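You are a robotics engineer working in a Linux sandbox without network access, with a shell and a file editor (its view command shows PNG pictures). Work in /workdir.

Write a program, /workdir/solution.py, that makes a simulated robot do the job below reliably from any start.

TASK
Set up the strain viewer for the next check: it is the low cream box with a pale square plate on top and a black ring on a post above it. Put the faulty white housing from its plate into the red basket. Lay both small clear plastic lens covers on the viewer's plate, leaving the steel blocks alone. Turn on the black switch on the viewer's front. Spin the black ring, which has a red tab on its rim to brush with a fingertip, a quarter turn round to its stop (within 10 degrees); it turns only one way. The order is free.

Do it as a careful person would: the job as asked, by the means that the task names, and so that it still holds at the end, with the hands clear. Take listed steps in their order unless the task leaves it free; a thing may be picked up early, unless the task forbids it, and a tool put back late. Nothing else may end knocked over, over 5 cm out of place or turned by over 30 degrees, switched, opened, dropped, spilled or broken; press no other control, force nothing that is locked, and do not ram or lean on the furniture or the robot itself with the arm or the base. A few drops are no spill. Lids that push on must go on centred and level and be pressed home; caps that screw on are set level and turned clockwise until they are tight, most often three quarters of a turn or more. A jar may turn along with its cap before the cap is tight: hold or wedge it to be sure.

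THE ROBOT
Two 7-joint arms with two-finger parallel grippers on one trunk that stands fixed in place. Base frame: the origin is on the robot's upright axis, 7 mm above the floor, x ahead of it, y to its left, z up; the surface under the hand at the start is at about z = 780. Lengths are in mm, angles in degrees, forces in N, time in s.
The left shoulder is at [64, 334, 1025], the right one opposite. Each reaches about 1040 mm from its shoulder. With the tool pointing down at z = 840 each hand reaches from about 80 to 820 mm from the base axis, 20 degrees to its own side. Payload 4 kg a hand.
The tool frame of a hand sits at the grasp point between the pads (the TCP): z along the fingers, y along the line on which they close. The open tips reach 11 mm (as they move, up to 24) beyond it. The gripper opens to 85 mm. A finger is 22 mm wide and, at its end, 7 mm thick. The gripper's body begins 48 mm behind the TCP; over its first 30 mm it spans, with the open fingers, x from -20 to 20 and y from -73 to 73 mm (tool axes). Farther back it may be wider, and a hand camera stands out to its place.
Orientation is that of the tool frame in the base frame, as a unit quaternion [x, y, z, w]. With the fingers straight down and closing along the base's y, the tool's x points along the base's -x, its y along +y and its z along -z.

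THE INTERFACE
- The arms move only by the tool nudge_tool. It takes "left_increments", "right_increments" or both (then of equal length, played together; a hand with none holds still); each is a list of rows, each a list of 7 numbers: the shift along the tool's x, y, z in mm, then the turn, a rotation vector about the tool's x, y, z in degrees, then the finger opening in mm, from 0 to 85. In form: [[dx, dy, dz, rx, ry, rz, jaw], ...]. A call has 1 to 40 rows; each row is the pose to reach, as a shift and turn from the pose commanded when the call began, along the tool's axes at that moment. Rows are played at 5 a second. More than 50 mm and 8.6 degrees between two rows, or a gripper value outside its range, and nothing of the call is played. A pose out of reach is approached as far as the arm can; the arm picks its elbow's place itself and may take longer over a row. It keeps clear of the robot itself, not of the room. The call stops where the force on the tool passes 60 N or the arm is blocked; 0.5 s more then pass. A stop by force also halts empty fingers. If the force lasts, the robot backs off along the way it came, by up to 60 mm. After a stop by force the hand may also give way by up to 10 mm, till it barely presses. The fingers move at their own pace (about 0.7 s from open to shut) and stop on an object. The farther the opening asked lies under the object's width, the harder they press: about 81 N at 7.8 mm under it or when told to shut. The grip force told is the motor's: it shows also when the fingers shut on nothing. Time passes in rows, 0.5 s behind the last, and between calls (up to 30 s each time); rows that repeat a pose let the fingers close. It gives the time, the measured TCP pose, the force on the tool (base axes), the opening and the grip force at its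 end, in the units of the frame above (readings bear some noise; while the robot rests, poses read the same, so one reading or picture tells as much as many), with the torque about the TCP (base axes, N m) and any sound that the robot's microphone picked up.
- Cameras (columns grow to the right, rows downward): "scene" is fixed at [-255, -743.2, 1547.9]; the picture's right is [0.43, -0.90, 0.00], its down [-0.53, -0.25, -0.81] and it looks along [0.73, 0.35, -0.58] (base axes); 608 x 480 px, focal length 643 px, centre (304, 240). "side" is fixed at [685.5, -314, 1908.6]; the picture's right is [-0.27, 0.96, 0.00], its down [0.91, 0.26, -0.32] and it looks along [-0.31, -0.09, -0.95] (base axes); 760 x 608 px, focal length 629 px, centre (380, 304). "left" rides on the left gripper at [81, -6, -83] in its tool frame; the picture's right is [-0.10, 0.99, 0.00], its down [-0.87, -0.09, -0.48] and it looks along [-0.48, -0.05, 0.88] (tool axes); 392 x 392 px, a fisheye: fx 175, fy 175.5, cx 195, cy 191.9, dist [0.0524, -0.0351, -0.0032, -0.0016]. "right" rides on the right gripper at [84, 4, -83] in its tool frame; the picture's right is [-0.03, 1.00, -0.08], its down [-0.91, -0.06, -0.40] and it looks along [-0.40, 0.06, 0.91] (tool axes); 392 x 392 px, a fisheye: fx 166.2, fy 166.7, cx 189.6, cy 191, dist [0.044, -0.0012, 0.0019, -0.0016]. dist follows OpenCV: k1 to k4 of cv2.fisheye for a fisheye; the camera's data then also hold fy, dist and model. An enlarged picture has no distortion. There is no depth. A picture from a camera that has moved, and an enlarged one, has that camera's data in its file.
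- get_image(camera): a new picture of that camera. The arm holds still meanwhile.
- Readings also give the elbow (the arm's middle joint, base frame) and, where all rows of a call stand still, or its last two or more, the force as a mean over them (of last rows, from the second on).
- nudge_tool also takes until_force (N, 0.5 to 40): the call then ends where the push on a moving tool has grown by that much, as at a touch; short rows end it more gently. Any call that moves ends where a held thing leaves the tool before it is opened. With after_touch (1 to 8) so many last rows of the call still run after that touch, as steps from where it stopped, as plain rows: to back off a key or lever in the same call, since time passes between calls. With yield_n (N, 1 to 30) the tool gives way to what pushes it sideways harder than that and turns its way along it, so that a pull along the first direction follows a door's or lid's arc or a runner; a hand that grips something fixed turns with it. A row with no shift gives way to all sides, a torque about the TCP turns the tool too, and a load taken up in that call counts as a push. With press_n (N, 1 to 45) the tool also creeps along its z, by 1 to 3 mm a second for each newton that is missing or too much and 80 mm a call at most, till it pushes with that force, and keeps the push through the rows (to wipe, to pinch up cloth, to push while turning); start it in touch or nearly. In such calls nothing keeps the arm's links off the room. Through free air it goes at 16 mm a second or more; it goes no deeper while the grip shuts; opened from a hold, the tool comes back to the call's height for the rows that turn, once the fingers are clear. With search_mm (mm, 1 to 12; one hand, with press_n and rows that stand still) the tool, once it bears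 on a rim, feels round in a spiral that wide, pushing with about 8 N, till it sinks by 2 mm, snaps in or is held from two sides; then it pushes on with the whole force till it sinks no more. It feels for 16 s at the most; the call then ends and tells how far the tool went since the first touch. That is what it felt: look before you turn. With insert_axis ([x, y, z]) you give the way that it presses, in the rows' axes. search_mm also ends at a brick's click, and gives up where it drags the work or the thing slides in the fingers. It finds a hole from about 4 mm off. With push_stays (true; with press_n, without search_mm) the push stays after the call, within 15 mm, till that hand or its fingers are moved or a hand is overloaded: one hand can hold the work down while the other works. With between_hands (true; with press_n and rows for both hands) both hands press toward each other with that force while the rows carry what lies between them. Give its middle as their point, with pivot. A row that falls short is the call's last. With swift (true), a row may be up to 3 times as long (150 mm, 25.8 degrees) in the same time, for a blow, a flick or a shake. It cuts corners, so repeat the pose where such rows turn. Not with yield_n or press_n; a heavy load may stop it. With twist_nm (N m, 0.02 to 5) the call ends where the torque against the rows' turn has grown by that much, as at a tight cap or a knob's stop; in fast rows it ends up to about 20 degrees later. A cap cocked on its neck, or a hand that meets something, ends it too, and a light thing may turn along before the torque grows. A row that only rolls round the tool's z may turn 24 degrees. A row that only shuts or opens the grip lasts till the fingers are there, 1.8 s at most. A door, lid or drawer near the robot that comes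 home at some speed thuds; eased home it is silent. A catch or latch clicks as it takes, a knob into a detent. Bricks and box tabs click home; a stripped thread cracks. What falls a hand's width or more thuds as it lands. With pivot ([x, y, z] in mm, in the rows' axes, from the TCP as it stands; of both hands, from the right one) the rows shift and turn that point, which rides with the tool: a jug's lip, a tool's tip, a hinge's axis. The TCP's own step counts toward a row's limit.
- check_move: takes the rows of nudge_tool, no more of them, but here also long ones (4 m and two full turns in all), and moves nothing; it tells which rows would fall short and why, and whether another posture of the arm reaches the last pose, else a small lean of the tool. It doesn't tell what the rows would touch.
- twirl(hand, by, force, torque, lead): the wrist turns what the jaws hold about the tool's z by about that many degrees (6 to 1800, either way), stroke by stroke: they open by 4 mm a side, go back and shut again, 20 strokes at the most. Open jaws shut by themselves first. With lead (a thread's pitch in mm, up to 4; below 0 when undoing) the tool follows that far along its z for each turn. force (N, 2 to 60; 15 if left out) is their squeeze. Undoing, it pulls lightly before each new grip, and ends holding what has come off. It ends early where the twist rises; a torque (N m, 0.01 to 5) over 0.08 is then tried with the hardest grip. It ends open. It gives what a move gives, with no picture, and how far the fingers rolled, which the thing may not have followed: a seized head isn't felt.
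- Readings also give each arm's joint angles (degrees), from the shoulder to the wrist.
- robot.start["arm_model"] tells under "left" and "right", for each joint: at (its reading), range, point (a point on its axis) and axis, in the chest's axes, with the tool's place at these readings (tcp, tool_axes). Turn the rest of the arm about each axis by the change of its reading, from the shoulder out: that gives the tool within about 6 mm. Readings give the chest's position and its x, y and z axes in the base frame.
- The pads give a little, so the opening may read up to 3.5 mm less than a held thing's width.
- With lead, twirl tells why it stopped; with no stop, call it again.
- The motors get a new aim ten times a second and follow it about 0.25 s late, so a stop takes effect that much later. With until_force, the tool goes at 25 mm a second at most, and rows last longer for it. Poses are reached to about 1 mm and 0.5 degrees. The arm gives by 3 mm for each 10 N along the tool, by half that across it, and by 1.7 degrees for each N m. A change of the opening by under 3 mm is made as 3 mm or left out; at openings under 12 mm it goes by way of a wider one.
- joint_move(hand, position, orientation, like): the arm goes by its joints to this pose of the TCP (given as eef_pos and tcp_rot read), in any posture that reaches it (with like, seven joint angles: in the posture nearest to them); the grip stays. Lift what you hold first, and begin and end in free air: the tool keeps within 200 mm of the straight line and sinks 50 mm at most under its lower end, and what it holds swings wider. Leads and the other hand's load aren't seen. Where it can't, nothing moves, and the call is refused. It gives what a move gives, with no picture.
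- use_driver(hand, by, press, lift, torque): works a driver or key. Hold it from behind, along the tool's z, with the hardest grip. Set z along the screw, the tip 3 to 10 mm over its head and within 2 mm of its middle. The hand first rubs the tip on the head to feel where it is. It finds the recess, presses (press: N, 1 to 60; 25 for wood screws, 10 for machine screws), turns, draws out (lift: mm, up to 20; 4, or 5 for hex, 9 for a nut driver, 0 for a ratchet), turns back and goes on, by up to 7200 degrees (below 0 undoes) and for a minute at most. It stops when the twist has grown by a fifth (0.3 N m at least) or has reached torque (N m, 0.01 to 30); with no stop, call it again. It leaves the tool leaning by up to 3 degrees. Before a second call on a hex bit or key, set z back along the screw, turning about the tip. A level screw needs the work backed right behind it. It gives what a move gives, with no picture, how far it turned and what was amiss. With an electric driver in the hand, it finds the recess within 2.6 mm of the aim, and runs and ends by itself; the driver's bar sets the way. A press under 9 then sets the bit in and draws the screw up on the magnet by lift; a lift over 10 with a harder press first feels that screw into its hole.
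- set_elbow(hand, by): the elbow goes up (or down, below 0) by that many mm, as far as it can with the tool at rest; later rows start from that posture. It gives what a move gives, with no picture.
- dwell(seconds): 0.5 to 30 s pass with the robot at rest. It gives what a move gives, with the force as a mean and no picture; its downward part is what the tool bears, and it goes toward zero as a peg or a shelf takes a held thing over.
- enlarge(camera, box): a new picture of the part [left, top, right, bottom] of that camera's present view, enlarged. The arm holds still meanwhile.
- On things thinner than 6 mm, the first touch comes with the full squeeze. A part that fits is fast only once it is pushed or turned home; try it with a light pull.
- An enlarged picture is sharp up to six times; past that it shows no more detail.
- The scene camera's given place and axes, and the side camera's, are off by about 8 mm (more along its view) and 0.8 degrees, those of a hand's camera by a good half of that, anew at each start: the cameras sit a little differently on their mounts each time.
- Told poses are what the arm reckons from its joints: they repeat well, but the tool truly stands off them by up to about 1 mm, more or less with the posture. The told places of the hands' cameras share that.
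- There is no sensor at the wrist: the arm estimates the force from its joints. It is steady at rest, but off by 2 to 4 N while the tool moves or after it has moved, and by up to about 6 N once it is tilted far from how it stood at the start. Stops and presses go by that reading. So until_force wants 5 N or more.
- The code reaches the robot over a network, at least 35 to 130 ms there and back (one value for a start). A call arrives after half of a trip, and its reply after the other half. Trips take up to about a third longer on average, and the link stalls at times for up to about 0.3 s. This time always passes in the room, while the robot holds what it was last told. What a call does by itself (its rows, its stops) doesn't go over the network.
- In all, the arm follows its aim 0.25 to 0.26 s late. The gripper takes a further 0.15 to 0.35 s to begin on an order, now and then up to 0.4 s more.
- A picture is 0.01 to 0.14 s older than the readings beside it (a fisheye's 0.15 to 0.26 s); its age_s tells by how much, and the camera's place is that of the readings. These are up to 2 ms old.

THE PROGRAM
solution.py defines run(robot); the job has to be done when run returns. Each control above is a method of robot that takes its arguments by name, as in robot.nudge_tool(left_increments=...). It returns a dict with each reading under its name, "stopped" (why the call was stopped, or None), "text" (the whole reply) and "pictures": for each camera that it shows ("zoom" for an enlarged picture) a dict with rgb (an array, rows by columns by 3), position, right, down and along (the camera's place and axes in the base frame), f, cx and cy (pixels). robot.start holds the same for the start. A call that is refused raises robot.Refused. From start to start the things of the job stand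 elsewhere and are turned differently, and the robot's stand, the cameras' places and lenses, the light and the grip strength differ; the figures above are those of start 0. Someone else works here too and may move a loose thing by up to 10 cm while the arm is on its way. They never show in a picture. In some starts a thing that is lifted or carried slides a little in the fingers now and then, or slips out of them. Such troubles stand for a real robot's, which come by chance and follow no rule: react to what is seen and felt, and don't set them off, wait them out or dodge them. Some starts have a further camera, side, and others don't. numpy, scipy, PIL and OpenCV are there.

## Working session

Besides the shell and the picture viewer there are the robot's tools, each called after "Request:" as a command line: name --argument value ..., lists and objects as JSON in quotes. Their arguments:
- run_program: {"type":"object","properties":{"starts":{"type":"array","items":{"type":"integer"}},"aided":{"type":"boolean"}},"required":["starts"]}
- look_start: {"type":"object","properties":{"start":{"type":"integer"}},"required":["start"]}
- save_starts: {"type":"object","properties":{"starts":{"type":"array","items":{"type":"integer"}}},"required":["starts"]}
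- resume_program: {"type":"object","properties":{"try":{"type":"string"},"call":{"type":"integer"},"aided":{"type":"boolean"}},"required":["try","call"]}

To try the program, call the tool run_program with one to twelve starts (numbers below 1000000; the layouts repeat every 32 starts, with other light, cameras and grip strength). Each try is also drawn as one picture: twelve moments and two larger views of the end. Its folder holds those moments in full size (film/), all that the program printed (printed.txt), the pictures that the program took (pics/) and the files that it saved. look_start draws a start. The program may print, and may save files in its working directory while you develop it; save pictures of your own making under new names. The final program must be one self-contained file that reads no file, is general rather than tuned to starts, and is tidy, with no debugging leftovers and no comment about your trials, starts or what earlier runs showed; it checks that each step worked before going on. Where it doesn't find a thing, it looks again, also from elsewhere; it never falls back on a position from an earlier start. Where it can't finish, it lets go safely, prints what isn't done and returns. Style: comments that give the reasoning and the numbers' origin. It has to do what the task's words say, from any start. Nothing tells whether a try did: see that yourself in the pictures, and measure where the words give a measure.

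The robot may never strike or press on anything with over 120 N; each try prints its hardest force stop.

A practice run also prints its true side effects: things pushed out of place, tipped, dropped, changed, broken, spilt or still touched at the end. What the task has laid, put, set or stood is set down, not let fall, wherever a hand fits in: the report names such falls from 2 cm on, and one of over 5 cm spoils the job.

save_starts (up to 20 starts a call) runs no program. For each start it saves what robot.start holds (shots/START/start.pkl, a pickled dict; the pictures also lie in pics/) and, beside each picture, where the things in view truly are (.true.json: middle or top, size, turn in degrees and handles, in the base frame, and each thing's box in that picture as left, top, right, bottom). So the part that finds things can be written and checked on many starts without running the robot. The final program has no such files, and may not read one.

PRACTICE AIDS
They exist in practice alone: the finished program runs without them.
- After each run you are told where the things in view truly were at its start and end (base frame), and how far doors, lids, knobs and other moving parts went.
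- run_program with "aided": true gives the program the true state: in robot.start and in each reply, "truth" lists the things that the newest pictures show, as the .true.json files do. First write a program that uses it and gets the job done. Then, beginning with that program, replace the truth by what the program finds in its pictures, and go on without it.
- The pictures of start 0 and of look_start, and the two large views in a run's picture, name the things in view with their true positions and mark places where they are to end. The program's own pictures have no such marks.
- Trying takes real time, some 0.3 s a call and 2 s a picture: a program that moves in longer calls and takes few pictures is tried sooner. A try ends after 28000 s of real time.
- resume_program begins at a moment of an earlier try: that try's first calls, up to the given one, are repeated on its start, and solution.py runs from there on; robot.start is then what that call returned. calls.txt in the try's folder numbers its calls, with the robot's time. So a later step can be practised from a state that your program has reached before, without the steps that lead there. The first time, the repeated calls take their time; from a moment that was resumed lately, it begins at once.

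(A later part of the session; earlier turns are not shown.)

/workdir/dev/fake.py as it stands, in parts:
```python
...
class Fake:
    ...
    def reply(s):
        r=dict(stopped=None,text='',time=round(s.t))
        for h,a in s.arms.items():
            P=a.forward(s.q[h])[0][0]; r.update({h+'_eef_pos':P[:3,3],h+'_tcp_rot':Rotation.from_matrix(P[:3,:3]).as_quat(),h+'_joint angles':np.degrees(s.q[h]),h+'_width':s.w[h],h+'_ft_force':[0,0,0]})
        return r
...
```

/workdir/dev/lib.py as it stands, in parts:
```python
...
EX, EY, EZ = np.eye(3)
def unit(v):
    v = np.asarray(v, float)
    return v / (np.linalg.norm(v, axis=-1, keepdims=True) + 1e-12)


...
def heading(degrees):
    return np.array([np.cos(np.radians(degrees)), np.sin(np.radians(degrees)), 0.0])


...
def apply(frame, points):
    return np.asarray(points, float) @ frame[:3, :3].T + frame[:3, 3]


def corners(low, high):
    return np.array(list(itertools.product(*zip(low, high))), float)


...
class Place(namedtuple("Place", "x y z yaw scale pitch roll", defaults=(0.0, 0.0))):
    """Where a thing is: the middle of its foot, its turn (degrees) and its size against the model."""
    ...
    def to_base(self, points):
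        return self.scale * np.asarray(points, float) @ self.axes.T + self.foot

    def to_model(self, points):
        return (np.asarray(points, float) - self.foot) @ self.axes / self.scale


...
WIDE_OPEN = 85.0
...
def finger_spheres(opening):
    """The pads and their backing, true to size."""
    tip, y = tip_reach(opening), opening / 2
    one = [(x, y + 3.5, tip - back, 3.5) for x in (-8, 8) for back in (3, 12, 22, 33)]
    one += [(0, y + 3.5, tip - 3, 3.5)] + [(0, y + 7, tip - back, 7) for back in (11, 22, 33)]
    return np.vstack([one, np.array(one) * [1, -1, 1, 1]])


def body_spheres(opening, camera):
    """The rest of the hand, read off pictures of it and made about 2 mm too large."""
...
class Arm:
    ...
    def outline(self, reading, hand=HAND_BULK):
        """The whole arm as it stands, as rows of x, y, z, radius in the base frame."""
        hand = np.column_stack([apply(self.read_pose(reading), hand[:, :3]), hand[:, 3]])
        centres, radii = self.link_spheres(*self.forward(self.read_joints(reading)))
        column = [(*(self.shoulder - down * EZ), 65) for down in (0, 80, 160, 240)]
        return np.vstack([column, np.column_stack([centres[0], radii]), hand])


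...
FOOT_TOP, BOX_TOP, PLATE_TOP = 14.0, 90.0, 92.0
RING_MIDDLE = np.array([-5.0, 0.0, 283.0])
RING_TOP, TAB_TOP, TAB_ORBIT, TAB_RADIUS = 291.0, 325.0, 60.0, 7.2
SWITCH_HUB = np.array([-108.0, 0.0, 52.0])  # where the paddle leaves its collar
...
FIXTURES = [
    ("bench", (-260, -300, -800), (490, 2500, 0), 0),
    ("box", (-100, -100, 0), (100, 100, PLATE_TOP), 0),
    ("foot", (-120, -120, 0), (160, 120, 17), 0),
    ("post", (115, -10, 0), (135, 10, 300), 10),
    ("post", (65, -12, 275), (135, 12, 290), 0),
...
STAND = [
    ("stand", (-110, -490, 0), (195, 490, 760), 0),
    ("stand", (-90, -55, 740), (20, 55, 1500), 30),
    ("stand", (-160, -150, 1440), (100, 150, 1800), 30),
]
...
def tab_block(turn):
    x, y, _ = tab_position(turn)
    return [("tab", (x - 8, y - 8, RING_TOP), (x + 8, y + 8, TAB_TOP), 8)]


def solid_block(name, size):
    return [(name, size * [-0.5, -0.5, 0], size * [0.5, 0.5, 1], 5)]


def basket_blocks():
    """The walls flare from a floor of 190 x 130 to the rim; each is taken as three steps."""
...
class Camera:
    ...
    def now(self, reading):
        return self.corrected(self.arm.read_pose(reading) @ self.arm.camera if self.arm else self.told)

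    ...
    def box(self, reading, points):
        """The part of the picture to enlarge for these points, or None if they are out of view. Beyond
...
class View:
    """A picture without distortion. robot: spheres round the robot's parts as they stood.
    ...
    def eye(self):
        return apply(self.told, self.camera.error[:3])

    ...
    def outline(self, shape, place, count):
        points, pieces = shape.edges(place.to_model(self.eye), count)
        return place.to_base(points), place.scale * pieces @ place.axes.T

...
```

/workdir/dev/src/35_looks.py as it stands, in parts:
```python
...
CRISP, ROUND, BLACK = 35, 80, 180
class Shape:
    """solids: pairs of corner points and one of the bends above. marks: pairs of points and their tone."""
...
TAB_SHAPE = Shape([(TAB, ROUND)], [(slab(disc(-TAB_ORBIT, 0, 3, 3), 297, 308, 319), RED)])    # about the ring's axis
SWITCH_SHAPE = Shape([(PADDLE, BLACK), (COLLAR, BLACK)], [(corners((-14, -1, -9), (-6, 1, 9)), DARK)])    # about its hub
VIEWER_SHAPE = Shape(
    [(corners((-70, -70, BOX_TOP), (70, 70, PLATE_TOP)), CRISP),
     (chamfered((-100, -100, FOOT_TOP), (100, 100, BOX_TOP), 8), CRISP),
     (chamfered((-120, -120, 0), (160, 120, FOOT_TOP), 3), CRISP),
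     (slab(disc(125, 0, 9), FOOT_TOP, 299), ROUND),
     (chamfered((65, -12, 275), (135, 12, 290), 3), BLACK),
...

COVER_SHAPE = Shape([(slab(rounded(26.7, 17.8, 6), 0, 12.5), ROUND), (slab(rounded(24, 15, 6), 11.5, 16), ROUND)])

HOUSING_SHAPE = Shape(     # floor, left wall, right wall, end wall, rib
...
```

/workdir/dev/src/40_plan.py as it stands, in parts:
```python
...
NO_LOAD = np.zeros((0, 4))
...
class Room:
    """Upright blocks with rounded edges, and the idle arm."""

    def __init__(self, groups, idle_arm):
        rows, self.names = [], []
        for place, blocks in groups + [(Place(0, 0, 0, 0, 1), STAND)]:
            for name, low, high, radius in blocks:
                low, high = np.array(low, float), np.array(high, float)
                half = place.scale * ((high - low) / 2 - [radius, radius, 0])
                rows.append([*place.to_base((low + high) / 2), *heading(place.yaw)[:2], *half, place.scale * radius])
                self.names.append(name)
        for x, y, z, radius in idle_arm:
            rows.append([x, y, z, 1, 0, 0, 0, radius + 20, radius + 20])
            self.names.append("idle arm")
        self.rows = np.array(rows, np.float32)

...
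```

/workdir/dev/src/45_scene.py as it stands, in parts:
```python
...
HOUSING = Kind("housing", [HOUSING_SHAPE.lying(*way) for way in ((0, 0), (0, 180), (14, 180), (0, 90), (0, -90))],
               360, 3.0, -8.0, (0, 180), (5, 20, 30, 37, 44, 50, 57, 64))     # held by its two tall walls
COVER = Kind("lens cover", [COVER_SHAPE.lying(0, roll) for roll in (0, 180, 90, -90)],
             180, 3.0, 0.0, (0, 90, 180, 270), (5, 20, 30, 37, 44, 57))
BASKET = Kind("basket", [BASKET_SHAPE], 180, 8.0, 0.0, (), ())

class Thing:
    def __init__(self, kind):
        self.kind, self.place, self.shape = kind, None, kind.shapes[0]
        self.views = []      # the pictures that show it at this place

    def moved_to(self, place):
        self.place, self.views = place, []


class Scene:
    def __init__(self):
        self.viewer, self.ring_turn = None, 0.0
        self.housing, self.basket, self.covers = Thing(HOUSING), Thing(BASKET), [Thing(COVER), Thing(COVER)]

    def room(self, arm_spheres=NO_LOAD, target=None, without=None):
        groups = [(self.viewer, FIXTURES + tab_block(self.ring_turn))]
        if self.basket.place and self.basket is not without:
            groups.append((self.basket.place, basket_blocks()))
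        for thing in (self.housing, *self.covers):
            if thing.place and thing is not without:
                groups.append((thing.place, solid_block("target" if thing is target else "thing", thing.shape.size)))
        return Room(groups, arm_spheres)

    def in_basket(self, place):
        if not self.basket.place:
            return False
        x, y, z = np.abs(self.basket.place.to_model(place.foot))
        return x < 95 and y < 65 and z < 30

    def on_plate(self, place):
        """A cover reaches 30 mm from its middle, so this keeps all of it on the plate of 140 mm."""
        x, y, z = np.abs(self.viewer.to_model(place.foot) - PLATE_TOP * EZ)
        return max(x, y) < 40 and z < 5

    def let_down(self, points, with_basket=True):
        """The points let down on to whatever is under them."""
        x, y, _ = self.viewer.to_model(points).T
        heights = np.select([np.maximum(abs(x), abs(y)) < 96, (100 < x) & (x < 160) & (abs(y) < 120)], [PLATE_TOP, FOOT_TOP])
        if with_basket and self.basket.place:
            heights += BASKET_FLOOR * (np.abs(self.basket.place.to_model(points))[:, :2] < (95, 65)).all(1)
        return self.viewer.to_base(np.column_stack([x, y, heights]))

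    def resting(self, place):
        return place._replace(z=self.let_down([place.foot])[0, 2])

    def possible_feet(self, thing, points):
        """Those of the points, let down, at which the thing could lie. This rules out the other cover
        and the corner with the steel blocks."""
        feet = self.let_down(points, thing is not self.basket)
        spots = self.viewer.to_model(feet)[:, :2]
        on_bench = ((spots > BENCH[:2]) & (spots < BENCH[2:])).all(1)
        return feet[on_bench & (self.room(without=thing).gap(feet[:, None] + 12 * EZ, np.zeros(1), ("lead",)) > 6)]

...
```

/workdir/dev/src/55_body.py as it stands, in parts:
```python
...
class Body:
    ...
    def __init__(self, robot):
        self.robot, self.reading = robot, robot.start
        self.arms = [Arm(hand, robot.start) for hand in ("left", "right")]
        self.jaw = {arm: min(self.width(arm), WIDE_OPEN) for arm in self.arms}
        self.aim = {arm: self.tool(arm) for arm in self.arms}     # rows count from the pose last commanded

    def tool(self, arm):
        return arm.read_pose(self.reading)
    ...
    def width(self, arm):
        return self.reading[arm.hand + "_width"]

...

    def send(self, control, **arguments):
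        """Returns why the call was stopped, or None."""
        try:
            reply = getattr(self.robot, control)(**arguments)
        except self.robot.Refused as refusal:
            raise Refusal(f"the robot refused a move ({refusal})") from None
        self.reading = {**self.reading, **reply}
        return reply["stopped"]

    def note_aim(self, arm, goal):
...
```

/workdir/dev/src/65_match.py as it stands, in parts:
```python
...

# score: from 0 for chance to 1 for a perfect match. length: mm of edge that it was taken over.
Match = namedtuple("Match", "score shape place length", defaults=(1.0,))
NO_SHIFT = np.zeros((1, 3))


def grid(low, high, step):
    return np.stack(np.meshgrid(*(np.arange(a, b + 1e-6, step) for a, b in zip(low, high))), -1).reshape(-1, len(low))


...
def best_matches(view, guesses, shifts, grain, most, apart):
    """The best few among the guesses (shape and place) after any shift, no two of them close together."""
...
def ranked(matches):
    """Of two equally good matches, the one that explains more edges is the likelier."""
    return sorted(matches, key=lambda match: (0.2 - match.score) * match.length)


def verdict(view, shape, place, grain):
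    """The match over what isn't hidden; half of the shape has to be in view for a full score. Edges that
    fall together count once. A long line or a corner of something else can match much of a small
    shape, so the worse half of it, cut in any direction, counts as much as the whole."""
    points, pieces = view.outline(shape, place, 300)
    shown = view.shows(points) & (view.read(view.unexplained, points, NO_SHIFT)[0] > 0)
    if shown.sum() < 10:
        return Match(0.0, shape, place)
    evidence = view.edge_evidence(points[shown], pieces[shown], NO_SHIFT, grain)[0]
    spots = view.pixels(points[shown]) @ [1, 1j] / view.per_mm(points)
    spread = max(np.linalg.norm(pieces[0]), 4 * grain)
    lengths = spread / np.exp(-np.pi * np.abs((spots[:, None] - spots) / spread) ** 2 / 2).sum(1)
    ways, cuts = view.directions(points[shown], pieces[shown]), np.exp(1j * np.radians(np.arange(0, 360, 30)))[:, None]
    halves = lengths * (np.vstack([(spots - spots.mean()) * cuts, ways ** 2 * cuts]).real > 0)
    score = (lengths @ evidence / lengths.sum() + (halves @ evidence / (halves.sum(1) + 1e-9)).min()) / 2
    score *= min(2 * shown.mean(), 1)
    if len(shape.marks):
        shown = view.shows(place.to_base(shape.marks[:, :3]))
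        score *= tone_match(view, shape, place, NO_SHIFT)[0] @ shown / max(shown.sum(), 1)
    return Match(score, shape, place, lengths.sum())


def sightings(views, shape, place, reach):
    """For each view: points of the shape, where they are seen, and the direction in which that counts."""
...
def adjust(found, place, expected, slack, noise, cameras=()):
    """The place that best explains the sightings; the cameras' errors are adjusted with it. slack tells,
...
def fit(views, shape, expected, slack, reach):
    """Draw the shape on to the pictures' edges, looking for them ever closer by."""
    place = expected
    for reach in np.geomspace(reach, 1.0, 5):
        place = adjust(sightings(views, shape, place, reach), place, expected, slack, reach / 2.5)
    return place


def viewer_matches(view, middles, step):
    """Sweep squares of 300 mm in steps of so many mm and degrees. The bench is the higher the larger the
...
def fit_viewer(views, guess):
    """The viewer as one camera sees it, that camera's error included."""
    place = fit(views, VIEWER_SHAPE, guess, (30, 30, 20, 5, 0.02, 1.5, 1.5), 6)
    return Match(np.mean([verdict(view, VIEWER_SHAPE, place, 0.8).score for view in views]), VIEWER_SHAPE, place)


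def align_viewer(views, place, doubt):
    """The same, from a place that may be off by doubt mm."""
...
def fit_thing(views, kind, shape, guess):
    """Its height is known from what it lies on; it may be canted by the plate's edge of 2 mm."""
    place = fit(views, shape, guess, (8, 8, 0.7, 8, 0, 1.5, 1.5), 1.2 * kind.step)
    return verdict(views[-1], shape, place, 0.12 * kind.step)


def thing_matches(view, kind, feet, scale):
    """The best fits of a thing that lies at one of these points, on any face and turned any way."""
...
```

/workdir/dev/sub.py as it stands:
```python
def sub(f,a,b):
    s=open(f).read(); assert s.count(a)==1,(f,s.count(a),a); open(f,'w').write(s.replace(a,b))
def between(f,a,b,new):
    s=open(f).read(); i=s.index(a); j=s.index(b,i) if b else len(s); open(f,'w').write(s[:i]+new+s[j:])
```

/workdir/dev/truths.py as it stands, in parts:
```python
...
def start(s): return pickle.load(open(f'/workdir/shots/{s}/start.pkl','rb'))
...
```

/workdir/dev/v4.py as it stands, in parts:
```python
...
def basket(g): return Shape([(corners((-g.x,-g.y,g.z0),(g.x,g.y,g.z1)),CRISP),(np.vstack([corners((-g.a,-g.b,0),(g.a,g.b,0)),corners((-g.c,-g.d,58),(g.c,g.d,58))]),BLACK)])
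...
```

```bash
cd /workdir/dev && export OMP_NUM_THREADS=1 OPENBLAS_NUM_THREADS=1 && cat > src/70_eyes.py <<'E'
# ----------------------------------------------------------------------------------------------
# Looking: which pictures to take, and what to believe.
# ----------------------------------------------------------------------------------------------

# A right match scores 0.4 to 0.8, less in glare. The best of the many wrong ones that a whole
# bench offers reaches about 0.35, so less proof is asked for at a place where a thing is expected.
EXPECTED, LIKELY, SURE = 0.28, 0.37, 0.47


class Eyes:
    """Keeps the scene up to date. Nothing here moves an arm."""

    def __init__(self, body):
        self.body, self.scene = body, Scene()
        arms = {arm.hand: arm for arm in body.arms}
        self.cameras = {name: Camera(name, picture, arms.get(name)) for name, picture in body.reading["pictures"].items()}
        self.fixed, self.hand = self.cameras["scene"], None
        self.viewer_sightings = []

    def work_with(self, arm):
        self.hand = self.cameras[arm.hand]

    def views(self, cameras, points, margin, screens=()):
        """Pictures of the points and a margin round them, taken one by one as they are asked for."""
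        points = (points[:, None] + margin * np.vstack([np.eye(3), -np.eye(3)])).reshape(-1, 3)
        for camera in cameras:
            if box := camera.box(self.body.reading, points):
                yield View(camera, self.body.enlarge(camera.name, box), self.body.spheres(), screens)

    # ---- the viewer ----

    def viewer_candidates(self, camera):
        """Sweep all that is in the robot's reach, and fit the three likeliest places in closer pictures."""
        middles = [middle for middle in grid((-600, -900), (900, 900), 300) if 200 < np.linalg.norm(middle) < 1150]
        for whole in self.views([camera], apply(camera.now(self.body.reading), corners((-2e3, -2e3, 1e3), (2e3, 2e3, 1e3))), 0):
            tried = []
            for guess in (match.place for match in viewer_matches(whole, middles, 10)):
                if len(tried) < 3 and all(np.linalg.norm(guess.foot - other) > 200 for other in tried):
                    tried.append(guess.foot)
                    for view in self.views([camera], guess.to_base(VIEWER_SHAPE.points), 70):
                        yield ranked(fit_viewer([view], match.place) for match in viewer_matches(view, [guess[:2]], 5)[:10])

    def find_viewer(self):
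        for camera in sorted(self.cameras.values(), key=lambda camera: camera is not self.fixed):
            if best := first_sure(self.viewer_candidates(camera)):
                self.scene.viewer = best.place._replace(pitch=0.0, roll=0.0)
                return True
        return False

    def measure_viewer(self, camera, doubt):
        """Add this camera's sight of the box and the ring to the earlier ones, and solve all of them for
        the viewer's place and the cameras' errors. Returns whether the viewer was seen."""
        viewer, points = self.scene.viewer, VIEWER_SHAPE.points
        views = [view for part in (points[:, 2] <= PLATE_TOP, points[:, 2] > PLATE_TOP)
                 for view in self.views([camera], viewer.to_base(points[part]), doubt)]
        match = views and align_viewer(views, viewer, doubt)
        if not match or match.score < LIKELY:
            return False
        self.viewer_sightings += sightings(views, VIEWER_SHAPE, match.place, 1.5)
        for noise in (30, 8, 2, 1, 0.5):
            viewer = adjust(self.viewer_sightings, viewer, viewer, (40, 40, 20, 3, 0.03, 0, 0), noise, (self.hand, self.fixed))
        self.scene.viewer = viewer
        return True

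    # ---- loose things ----

    def matches_around(self, thing, camera, middle, steps):
        """The thing's best matches within so many of its sweep's steps from the middle."""
        kind, scene = thing.kind, self.scene
        feet = scene.possible_feet(thing, middle + kind.step * grid((-steps, -steps, 0), (steps, steps, 0), 1))
        for view in self.views([camera], feet, 0.8 * kind.shapes[0].size[0], scene.screens(thing)) if len(feet) else ():
            return thing_matches(view, kind, feet, scene.viewer.scale)
        return []

    def find_near(self, thing):
        """Measure a thing with the hand's camera, if it is about where it should be."""
        matches = self.matches_around(thing, self.hand, thing.place.foot, 7)
        return thing.believe(first_sure([matches], EXPECTED))

    def find_anywhere(self, thing):
        """Go over the bench in squares, outward from the thing's last place. The first square alone
        covers the 10 cm by which someone may have moved it."""
        last = (thing.place or self.scene.viewer).foot
        middles = last + 70 * thing.kind.step * np.array(sorted(grid((-4, -4, 0), (4, 4, 0), 1), key=np.linalg.norm))
        squares = [(self.hand, last), *itertools.product([self.fixed], middles), *itertools.product([self.hand], middles[1:])]
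        return thing.believe(first_sure(self.matches_around(thing, *square, 35) for square in squares))

    def confirm(self, thing):
        """Whether the thing is still at its place. The hand's view, joined to the one that found it,
        also sharpens that place; the fixed camera is too far off for that."""
        kind, place = thing.kind, self.scene.resting(thing, thing.place)
        points, screens = place.to_base(thing.shape.points), self.scene.screens(thing)
        for view in self.views([self.hand, self.fixed], points, 25, screens):
            earlier = [old for old in thing.views if old.camera is view.camera]
            match = fit_thing([*earlier, view], kind, thing.shape, place)
            if match.score > EXPECTED:
                return view.camera is self.fixed or thing.believe(match)
        return False

    # ---- controls; a turn is None where it can't be seen from here ----

    def control_place(self, cameras, shape, place_at, slack):
        """The best fit of a part that has place_at(turn), from a little before its start to beyond its stop."""
        guesses = [(shape, place_at(turn)) for turn in range(-20, 111, 3)]
        points = np.vstack([place.to_base(shape.points) for _, place in guesses])

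        def fits(view):
            starts = best_matches(view, guesses, grid((-3, -3, -3), (3, 3, 3), 1), 0.8, 3, 2)
            return [verdict(view, shape, fit([view], shape, start.place, slack, 2), 0.4) for start in starts]

        best = first_sure(map(fits, self.views(cameras, points, 20, [(VIEWER_SHAPE, self.scene.viewer)])))
        return best and best.place

    def switch_turn(self):
        """Only a view from the front will do: from the side the black paddle's outline hardly changes."""
        viewer = self.scene.viewer
        hub = Place(*viewer.to_base(SWITCH_HUB), viewer.yaw, viewer.scale)
        if unit(hub.to_model(self.hand.now(self.body.reading)[:3, 3]))[0] > -0.6:
            return None
        place = self.control_place([self.hand], SWITCH_SHAPE, lambda turn: hub._replace(roll=turn - 45), (2, 2, 2, 0, 0, 0, 8))
        return place and place.roll + 45

    def ring_turn(self):
        viewer = self.scene.viewer
        axis = Place(*viewer.to_base(RING_MIDDLE * [1, 1, 0]), viewer.yaw, viewer.scale)
        place = self.control_place([self.hand, self.fixed], TAB_SHAPE, lambda turn: axis._replace(yaw=axis.yaw + turn),
                                   (2, 2, 2, 0, 0, 0, 0))
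        if place:
            x, y, _ = axis.to_model(place.to_base(-TAB_ORBIT * EX))
            self.scene.ring_turn = np.degrees(np.arctan2(-y, -x))
        return place and self.scene.ring_turn


E
python3 - <<'E'
from sub import *
f='src/65_match.py'
sub(f,'''# score: from 0 for chance to 1 for a perfect match. length: mm of edge that it was taken over.
Match = namedtuple("Match", "score shape place length", defaults=(1.0,))
NO_SHIFT = np.zeros((1, 3))
''','''# score: from 0 for chance to 1 for a perfect match. length: mm of edge that it was taken over.
Match = namedtuple("Match", "score shape place length views", defaults=(1.0, ()))
NO_SHIFT = np.zeros((1, 3))

# A right match scores 0.4 to 0.8, less in glare. The best of the many wrong ones that a whole
# bench offers reaches about 0.35, so less proof is asked for at a place where a thing is expected.
EXPECTED, LIKELY, SURE = 0.28, 0.37, 0.47
''')
sub('src/70_eyes.py','''# A right match scores 0.4 to 0.8, less in glare. The best of the many wrong ones that a whole
# bench offers reaches about 0.35, so less proof is asked for at a place where a thing is expected.
EXPECTED, LIKELY, SURE = 0.28, 0.37, 0.47

''','')
sub(f,'''def verdict(view''','''def first_sure(batches, least=LIKELY):
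    """Go through lists of matches until one is beyond doubt. Returns the best so far, or None."""
    good = []
    for batch in batches:
        good = ranked([*good, *(match for match in batch if match.score > least)])
        if good and good[0].score > SURE:
            break
    return good[0] if good else None


def verdict(view''')
sub(f,"Match(np.mean([verdict(view, VIEWER_SHAPE, place, 0.8).score for view in views]), VIEWER_SHAPE, place)","Match(max(verdict(view, VIEWER_SHAPE, place, 0.8).score for view in views), VIEWER_SHAPE, place)")
sub(f,"return verdict(views[-1], shape, place, 0.12 * kind.step)","return verdict(views[-1], shape, place, 0.12 * kind.step)._replace(views=views)")

f='src/55_body.py'
sub(f,'''     # rows count from the pose last commanded
''','''     # rows count from the pose last commanded
        self.settled = True
''')
sub(f,'''        self.reading = {**self.reading, **reply}
        return reply["stopped"]
''','''        self.reading, self.settled = {**self.reading, **reply}, control == "dwell"
        return reply["stopped"]

    def enlarge(self, camera, box):
        """A picture may be 0.26 s older than the pose that comes with it, so the arm has to rest first."""
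        if not self.settled:
            self.send("dwell", seconds=0.5)
        return self.robot.enlarge(camera=camera, box=box)["pictures"]["zoom"]
''')
sub(f,'''    def send(self''','''    def spheres(self):
        """Both arms as they stand, to tell what they hide from a camera."""
        return np.vstack([arm.outline(self.reading, np.vstack([finger_spheres(width), body_spheres(width, arm.camera)]))
                          for arm in self.arms for width in [min(self.width(arm), WIDE_OPEN)]])

    def send(self''')

f='src/40_plan.py'
between(f,'    """Upright blocks with','        for x, y, z, radius in idle_arm','''    """Upright blocks with rounded edges, and the idle arm. groups: pairs of a place and blocks in its
    frame; these are grown by the doubt about where they are."""

    def __init__(self, groups, doubt, idle_arm):
        rows, self.names = [], []
        for place, blocks, grown in [(*group, doubt) for group in groups] + [(Place(0, 0, 0, 0, 1), STAND, 0)]:
            for name, low, high, radius in blocks:
                low, high = np.array(low, float), np.array(high, float)
                half = place.scale * ((high - low) / 2 - [radius, radius, 0]) + grown * EZ
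                rows.append([*place.to_base((low + high) / 2), *heading(place.yaw)[:2], *half, place.scale * radius + grown])
                self.names.append(name)
''')

f='src/35_looks.py'
sub(f,'''
COVER_SHAPE =''','''BASKET_WALLS = Shape([(corners(low, high), ROUND) for name, low, high, _ in basket_blocks() if name == "basket"])

COVER_SHAPE =''')

f='src/45_scene.py'
between(f,'class Thing:','    def let_down','''class Thing:
    def __init__(self, kind):
        self.kind, self.place, self.shape = kind, None, kind.shapes[0]
        self.views = ()      # the pictures that show it at this place

    @property
    def on_edge(self):
        return self.shape.size[2] > self.shape.size[1]

    def moved_to(self, place):
        self.place, self.views = place, ()

    def believe(self, match):
        """Take a match over, if there is one. Returns whether there is."""
        if match:
            self.place, self.shape, self.views = match.place, match.shape, match.views
        return bool(match)


class Scene:
    def __init__(self):
        self.viewer, self.ring_turn = None, 0.0
        self.doubt = 60.0     # mm by which the viewer may be off: one far camera can't tell size from distance
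        self.housing, self.basket, self.covers = Thing(HOUSING), Thing(BASKET), [Thing(COVER), Thing(COVER)]

    def known_things(self, without):
        return [thing for thing in (self.basket, self.housing, *self.covers) if thing.place and thing is not without]

    def room(self, arm_spheres=NO_LOAD, target=None, without=None):
        groups = [(self.viewer, FIXTURES + tab_block(self.ring_turn))]
        for thing in self.known_things(without):
            solid = solid_block("target" if thing is target else "thing", thing.shape.size)
            groups.append((thing.place, basket_blocks() if thing is self.basket else solid))
        return Room(groups, self.doubt, arm_spheres)

    def screens(self, sought):
        return [(VIEWER_SHAPE, self.viewer)] + [(BASKET_WALLS if thing is self.basket else thing.shape, thing.place)
                                                for thing in self.known_things(sought)]

    def in_basket(self, place):
        if not self.basket.place:
            return False
        x, y, z = np.abs(self.basket.place.to_model(place.foot))
        return x < 95 and y < 65 and z < 30

    def on_plate(self, place):
        """A cover reaches 30 mm from its middle, so this keeps all of it on the plate of 140 mm."""
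        x, y, z = np.abs(self.viewer.to_model(place.foot) - PLATE_TOP * EZ)
        return max(x, y) < 40 and z < 5

''')
sub(f,'''    def let_down(self, points, with_basket=True):
        """The points let down on to whatever is under them."""''','''    def let_down(self, thing, points):
        """The points let down on to whatever would bear the thing there."""''')
sub(f,"if with_basket and self.basket.place:","if self.basket in self.known_things(thing):")
sub(f,'''    def resting(self, place):
        return place._replace(z=self.let_down([place.foot])[0, 2])''','''    def resting(self, thing, place):
        return place._replace(z=self.let_down(thing, [place.foot])[0, 2], scale=self.viewer.scale)''')
sub(f,"self.let_down(points, thing is not self.basket)","self.let_down(thing, points)")
E
cat fake.py
```

```text
"""kinematic stand-in for the robot, to test the planning offline"""
import sys,copy,time
from truths import truth,start
exec(open('lib.py').read()); exec(open('aided.py').read())
class Fake:
    class Refused(Exception): pass
    def __init__(s,n):
        s.start=start(n); s.T=truth(n); s.start['truth']=list(s.T.values()); s.arms={h:Arm(h,s.start) for h in('left','right')}
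        s.q={h:a.read_joints(s.start) for h,a in s.arms.items()}; s.w=dict(left=85,right=85); s.t=0; s.held=None
    def reply(s):
        r=dict(stopped=None,text='',time=round(s.t))
        for h,a in s.arms.items():
            P=a.forward(s.q[h])[0][0]; r.update({h+'_eef_pos':P[:3,3],h+'_tcp_rot':Rotation.from_matrix(P[:3,:3]).as_quat(),h+'_joint angles':np.degrees(s.q[h]),h+'_width':s.w[h],h+'_ft_force':[0,0,0]})
        return r
    def joint_move(s,hand,position,orientation,like):
        s.t+=.8+np.abs(np.degrees(s.q[hand])-like).max()/20; s.q[hand]=np.radians(like); return s.reply()
    def nudge_tool(s,until_force=None,**k):
        (key,rows),=k.items(); h=key.split('_')[0]; a=s.arms[h]; P=a.forward(s.q[h])[0][0]; s.t+=.5+.2*len(rows)
        for r in rows:
            G=P@pose(Rotation.from_rotvec(r[3:6],degrees=True).as_matrix(),r[:3]); q,ok=a.follow(s.q[h][None],G[None]); s.q[h]=q[0]
            if not ok[0] or a.slack(q)[0]<0: print('  FAKE: out of reach')
        s.w[h]=r[6]; return s.reply()
def fake_run(n,seed=None):
    R=Fake(n); body=Body(R); eyes=AidedEyes(R,body,False); job=Job(body,eyes); trace(job); sc=eyes.scene
    def settruth(t,p): eyes.T[eyes.names[t]].update(centre=[p.x,p.y,0],foot_top_z=[p.z,0],yaw=p.yaw)
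    if seed is not None:
        rg=np.random.default_rng(seed); eyes.find_viewer(); eyes.search()
        for t in (sc.housing,*sc.covers):
            for _ in range(50):
                p=t.place.moved(rg.uniform(30,100)*heading(rg.uniform(0,360)))._replace(yaw=rg.uniform(-180,180))
                if sc.is_free(t,p,8): t.place=p; settruth(t,p); break
    for t in eyes.names:
        def mv(p,t=t): t.place=p; settruth(t,p)
        t.moved_to=mv
    job.holding=lambda: R.held is not None
    sj=body.set_jaw
    def set_jaw(arm,o):
        R.held=1 if job.way_out and o<body.jaw[arm] and o>0 else None
        return sj(arm,o)
    body.set_jaw=set_jaw
    eyes.find_viewer(); eyes.search(); print('LAYOUT',n,seed,[(np.round(sc.viewer.to_model(t.place.foot)[:2]).tolist(),round(t.place.yaw-sc.viewer.yaw)) for t in eyes.names])
    wc=job.work_control
    def work(read,strokes,opening,touch):
        def st(a,b):
            eyes.T['strain viewer switch' if opening else 'strain viewer filter ring']['now']=90; return strokes(a,b)
        return wc(read,st,opening,touch)
    job.work_control=work
    t0=time.time(); job.run(); print('  sim',round(R.t),'cpu',round(time.time()-t0),flush=True)
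if __name__=='__main__':
    for a in sys.argv[1:]:
        fake_run(*map(int,a.split(':')))
```

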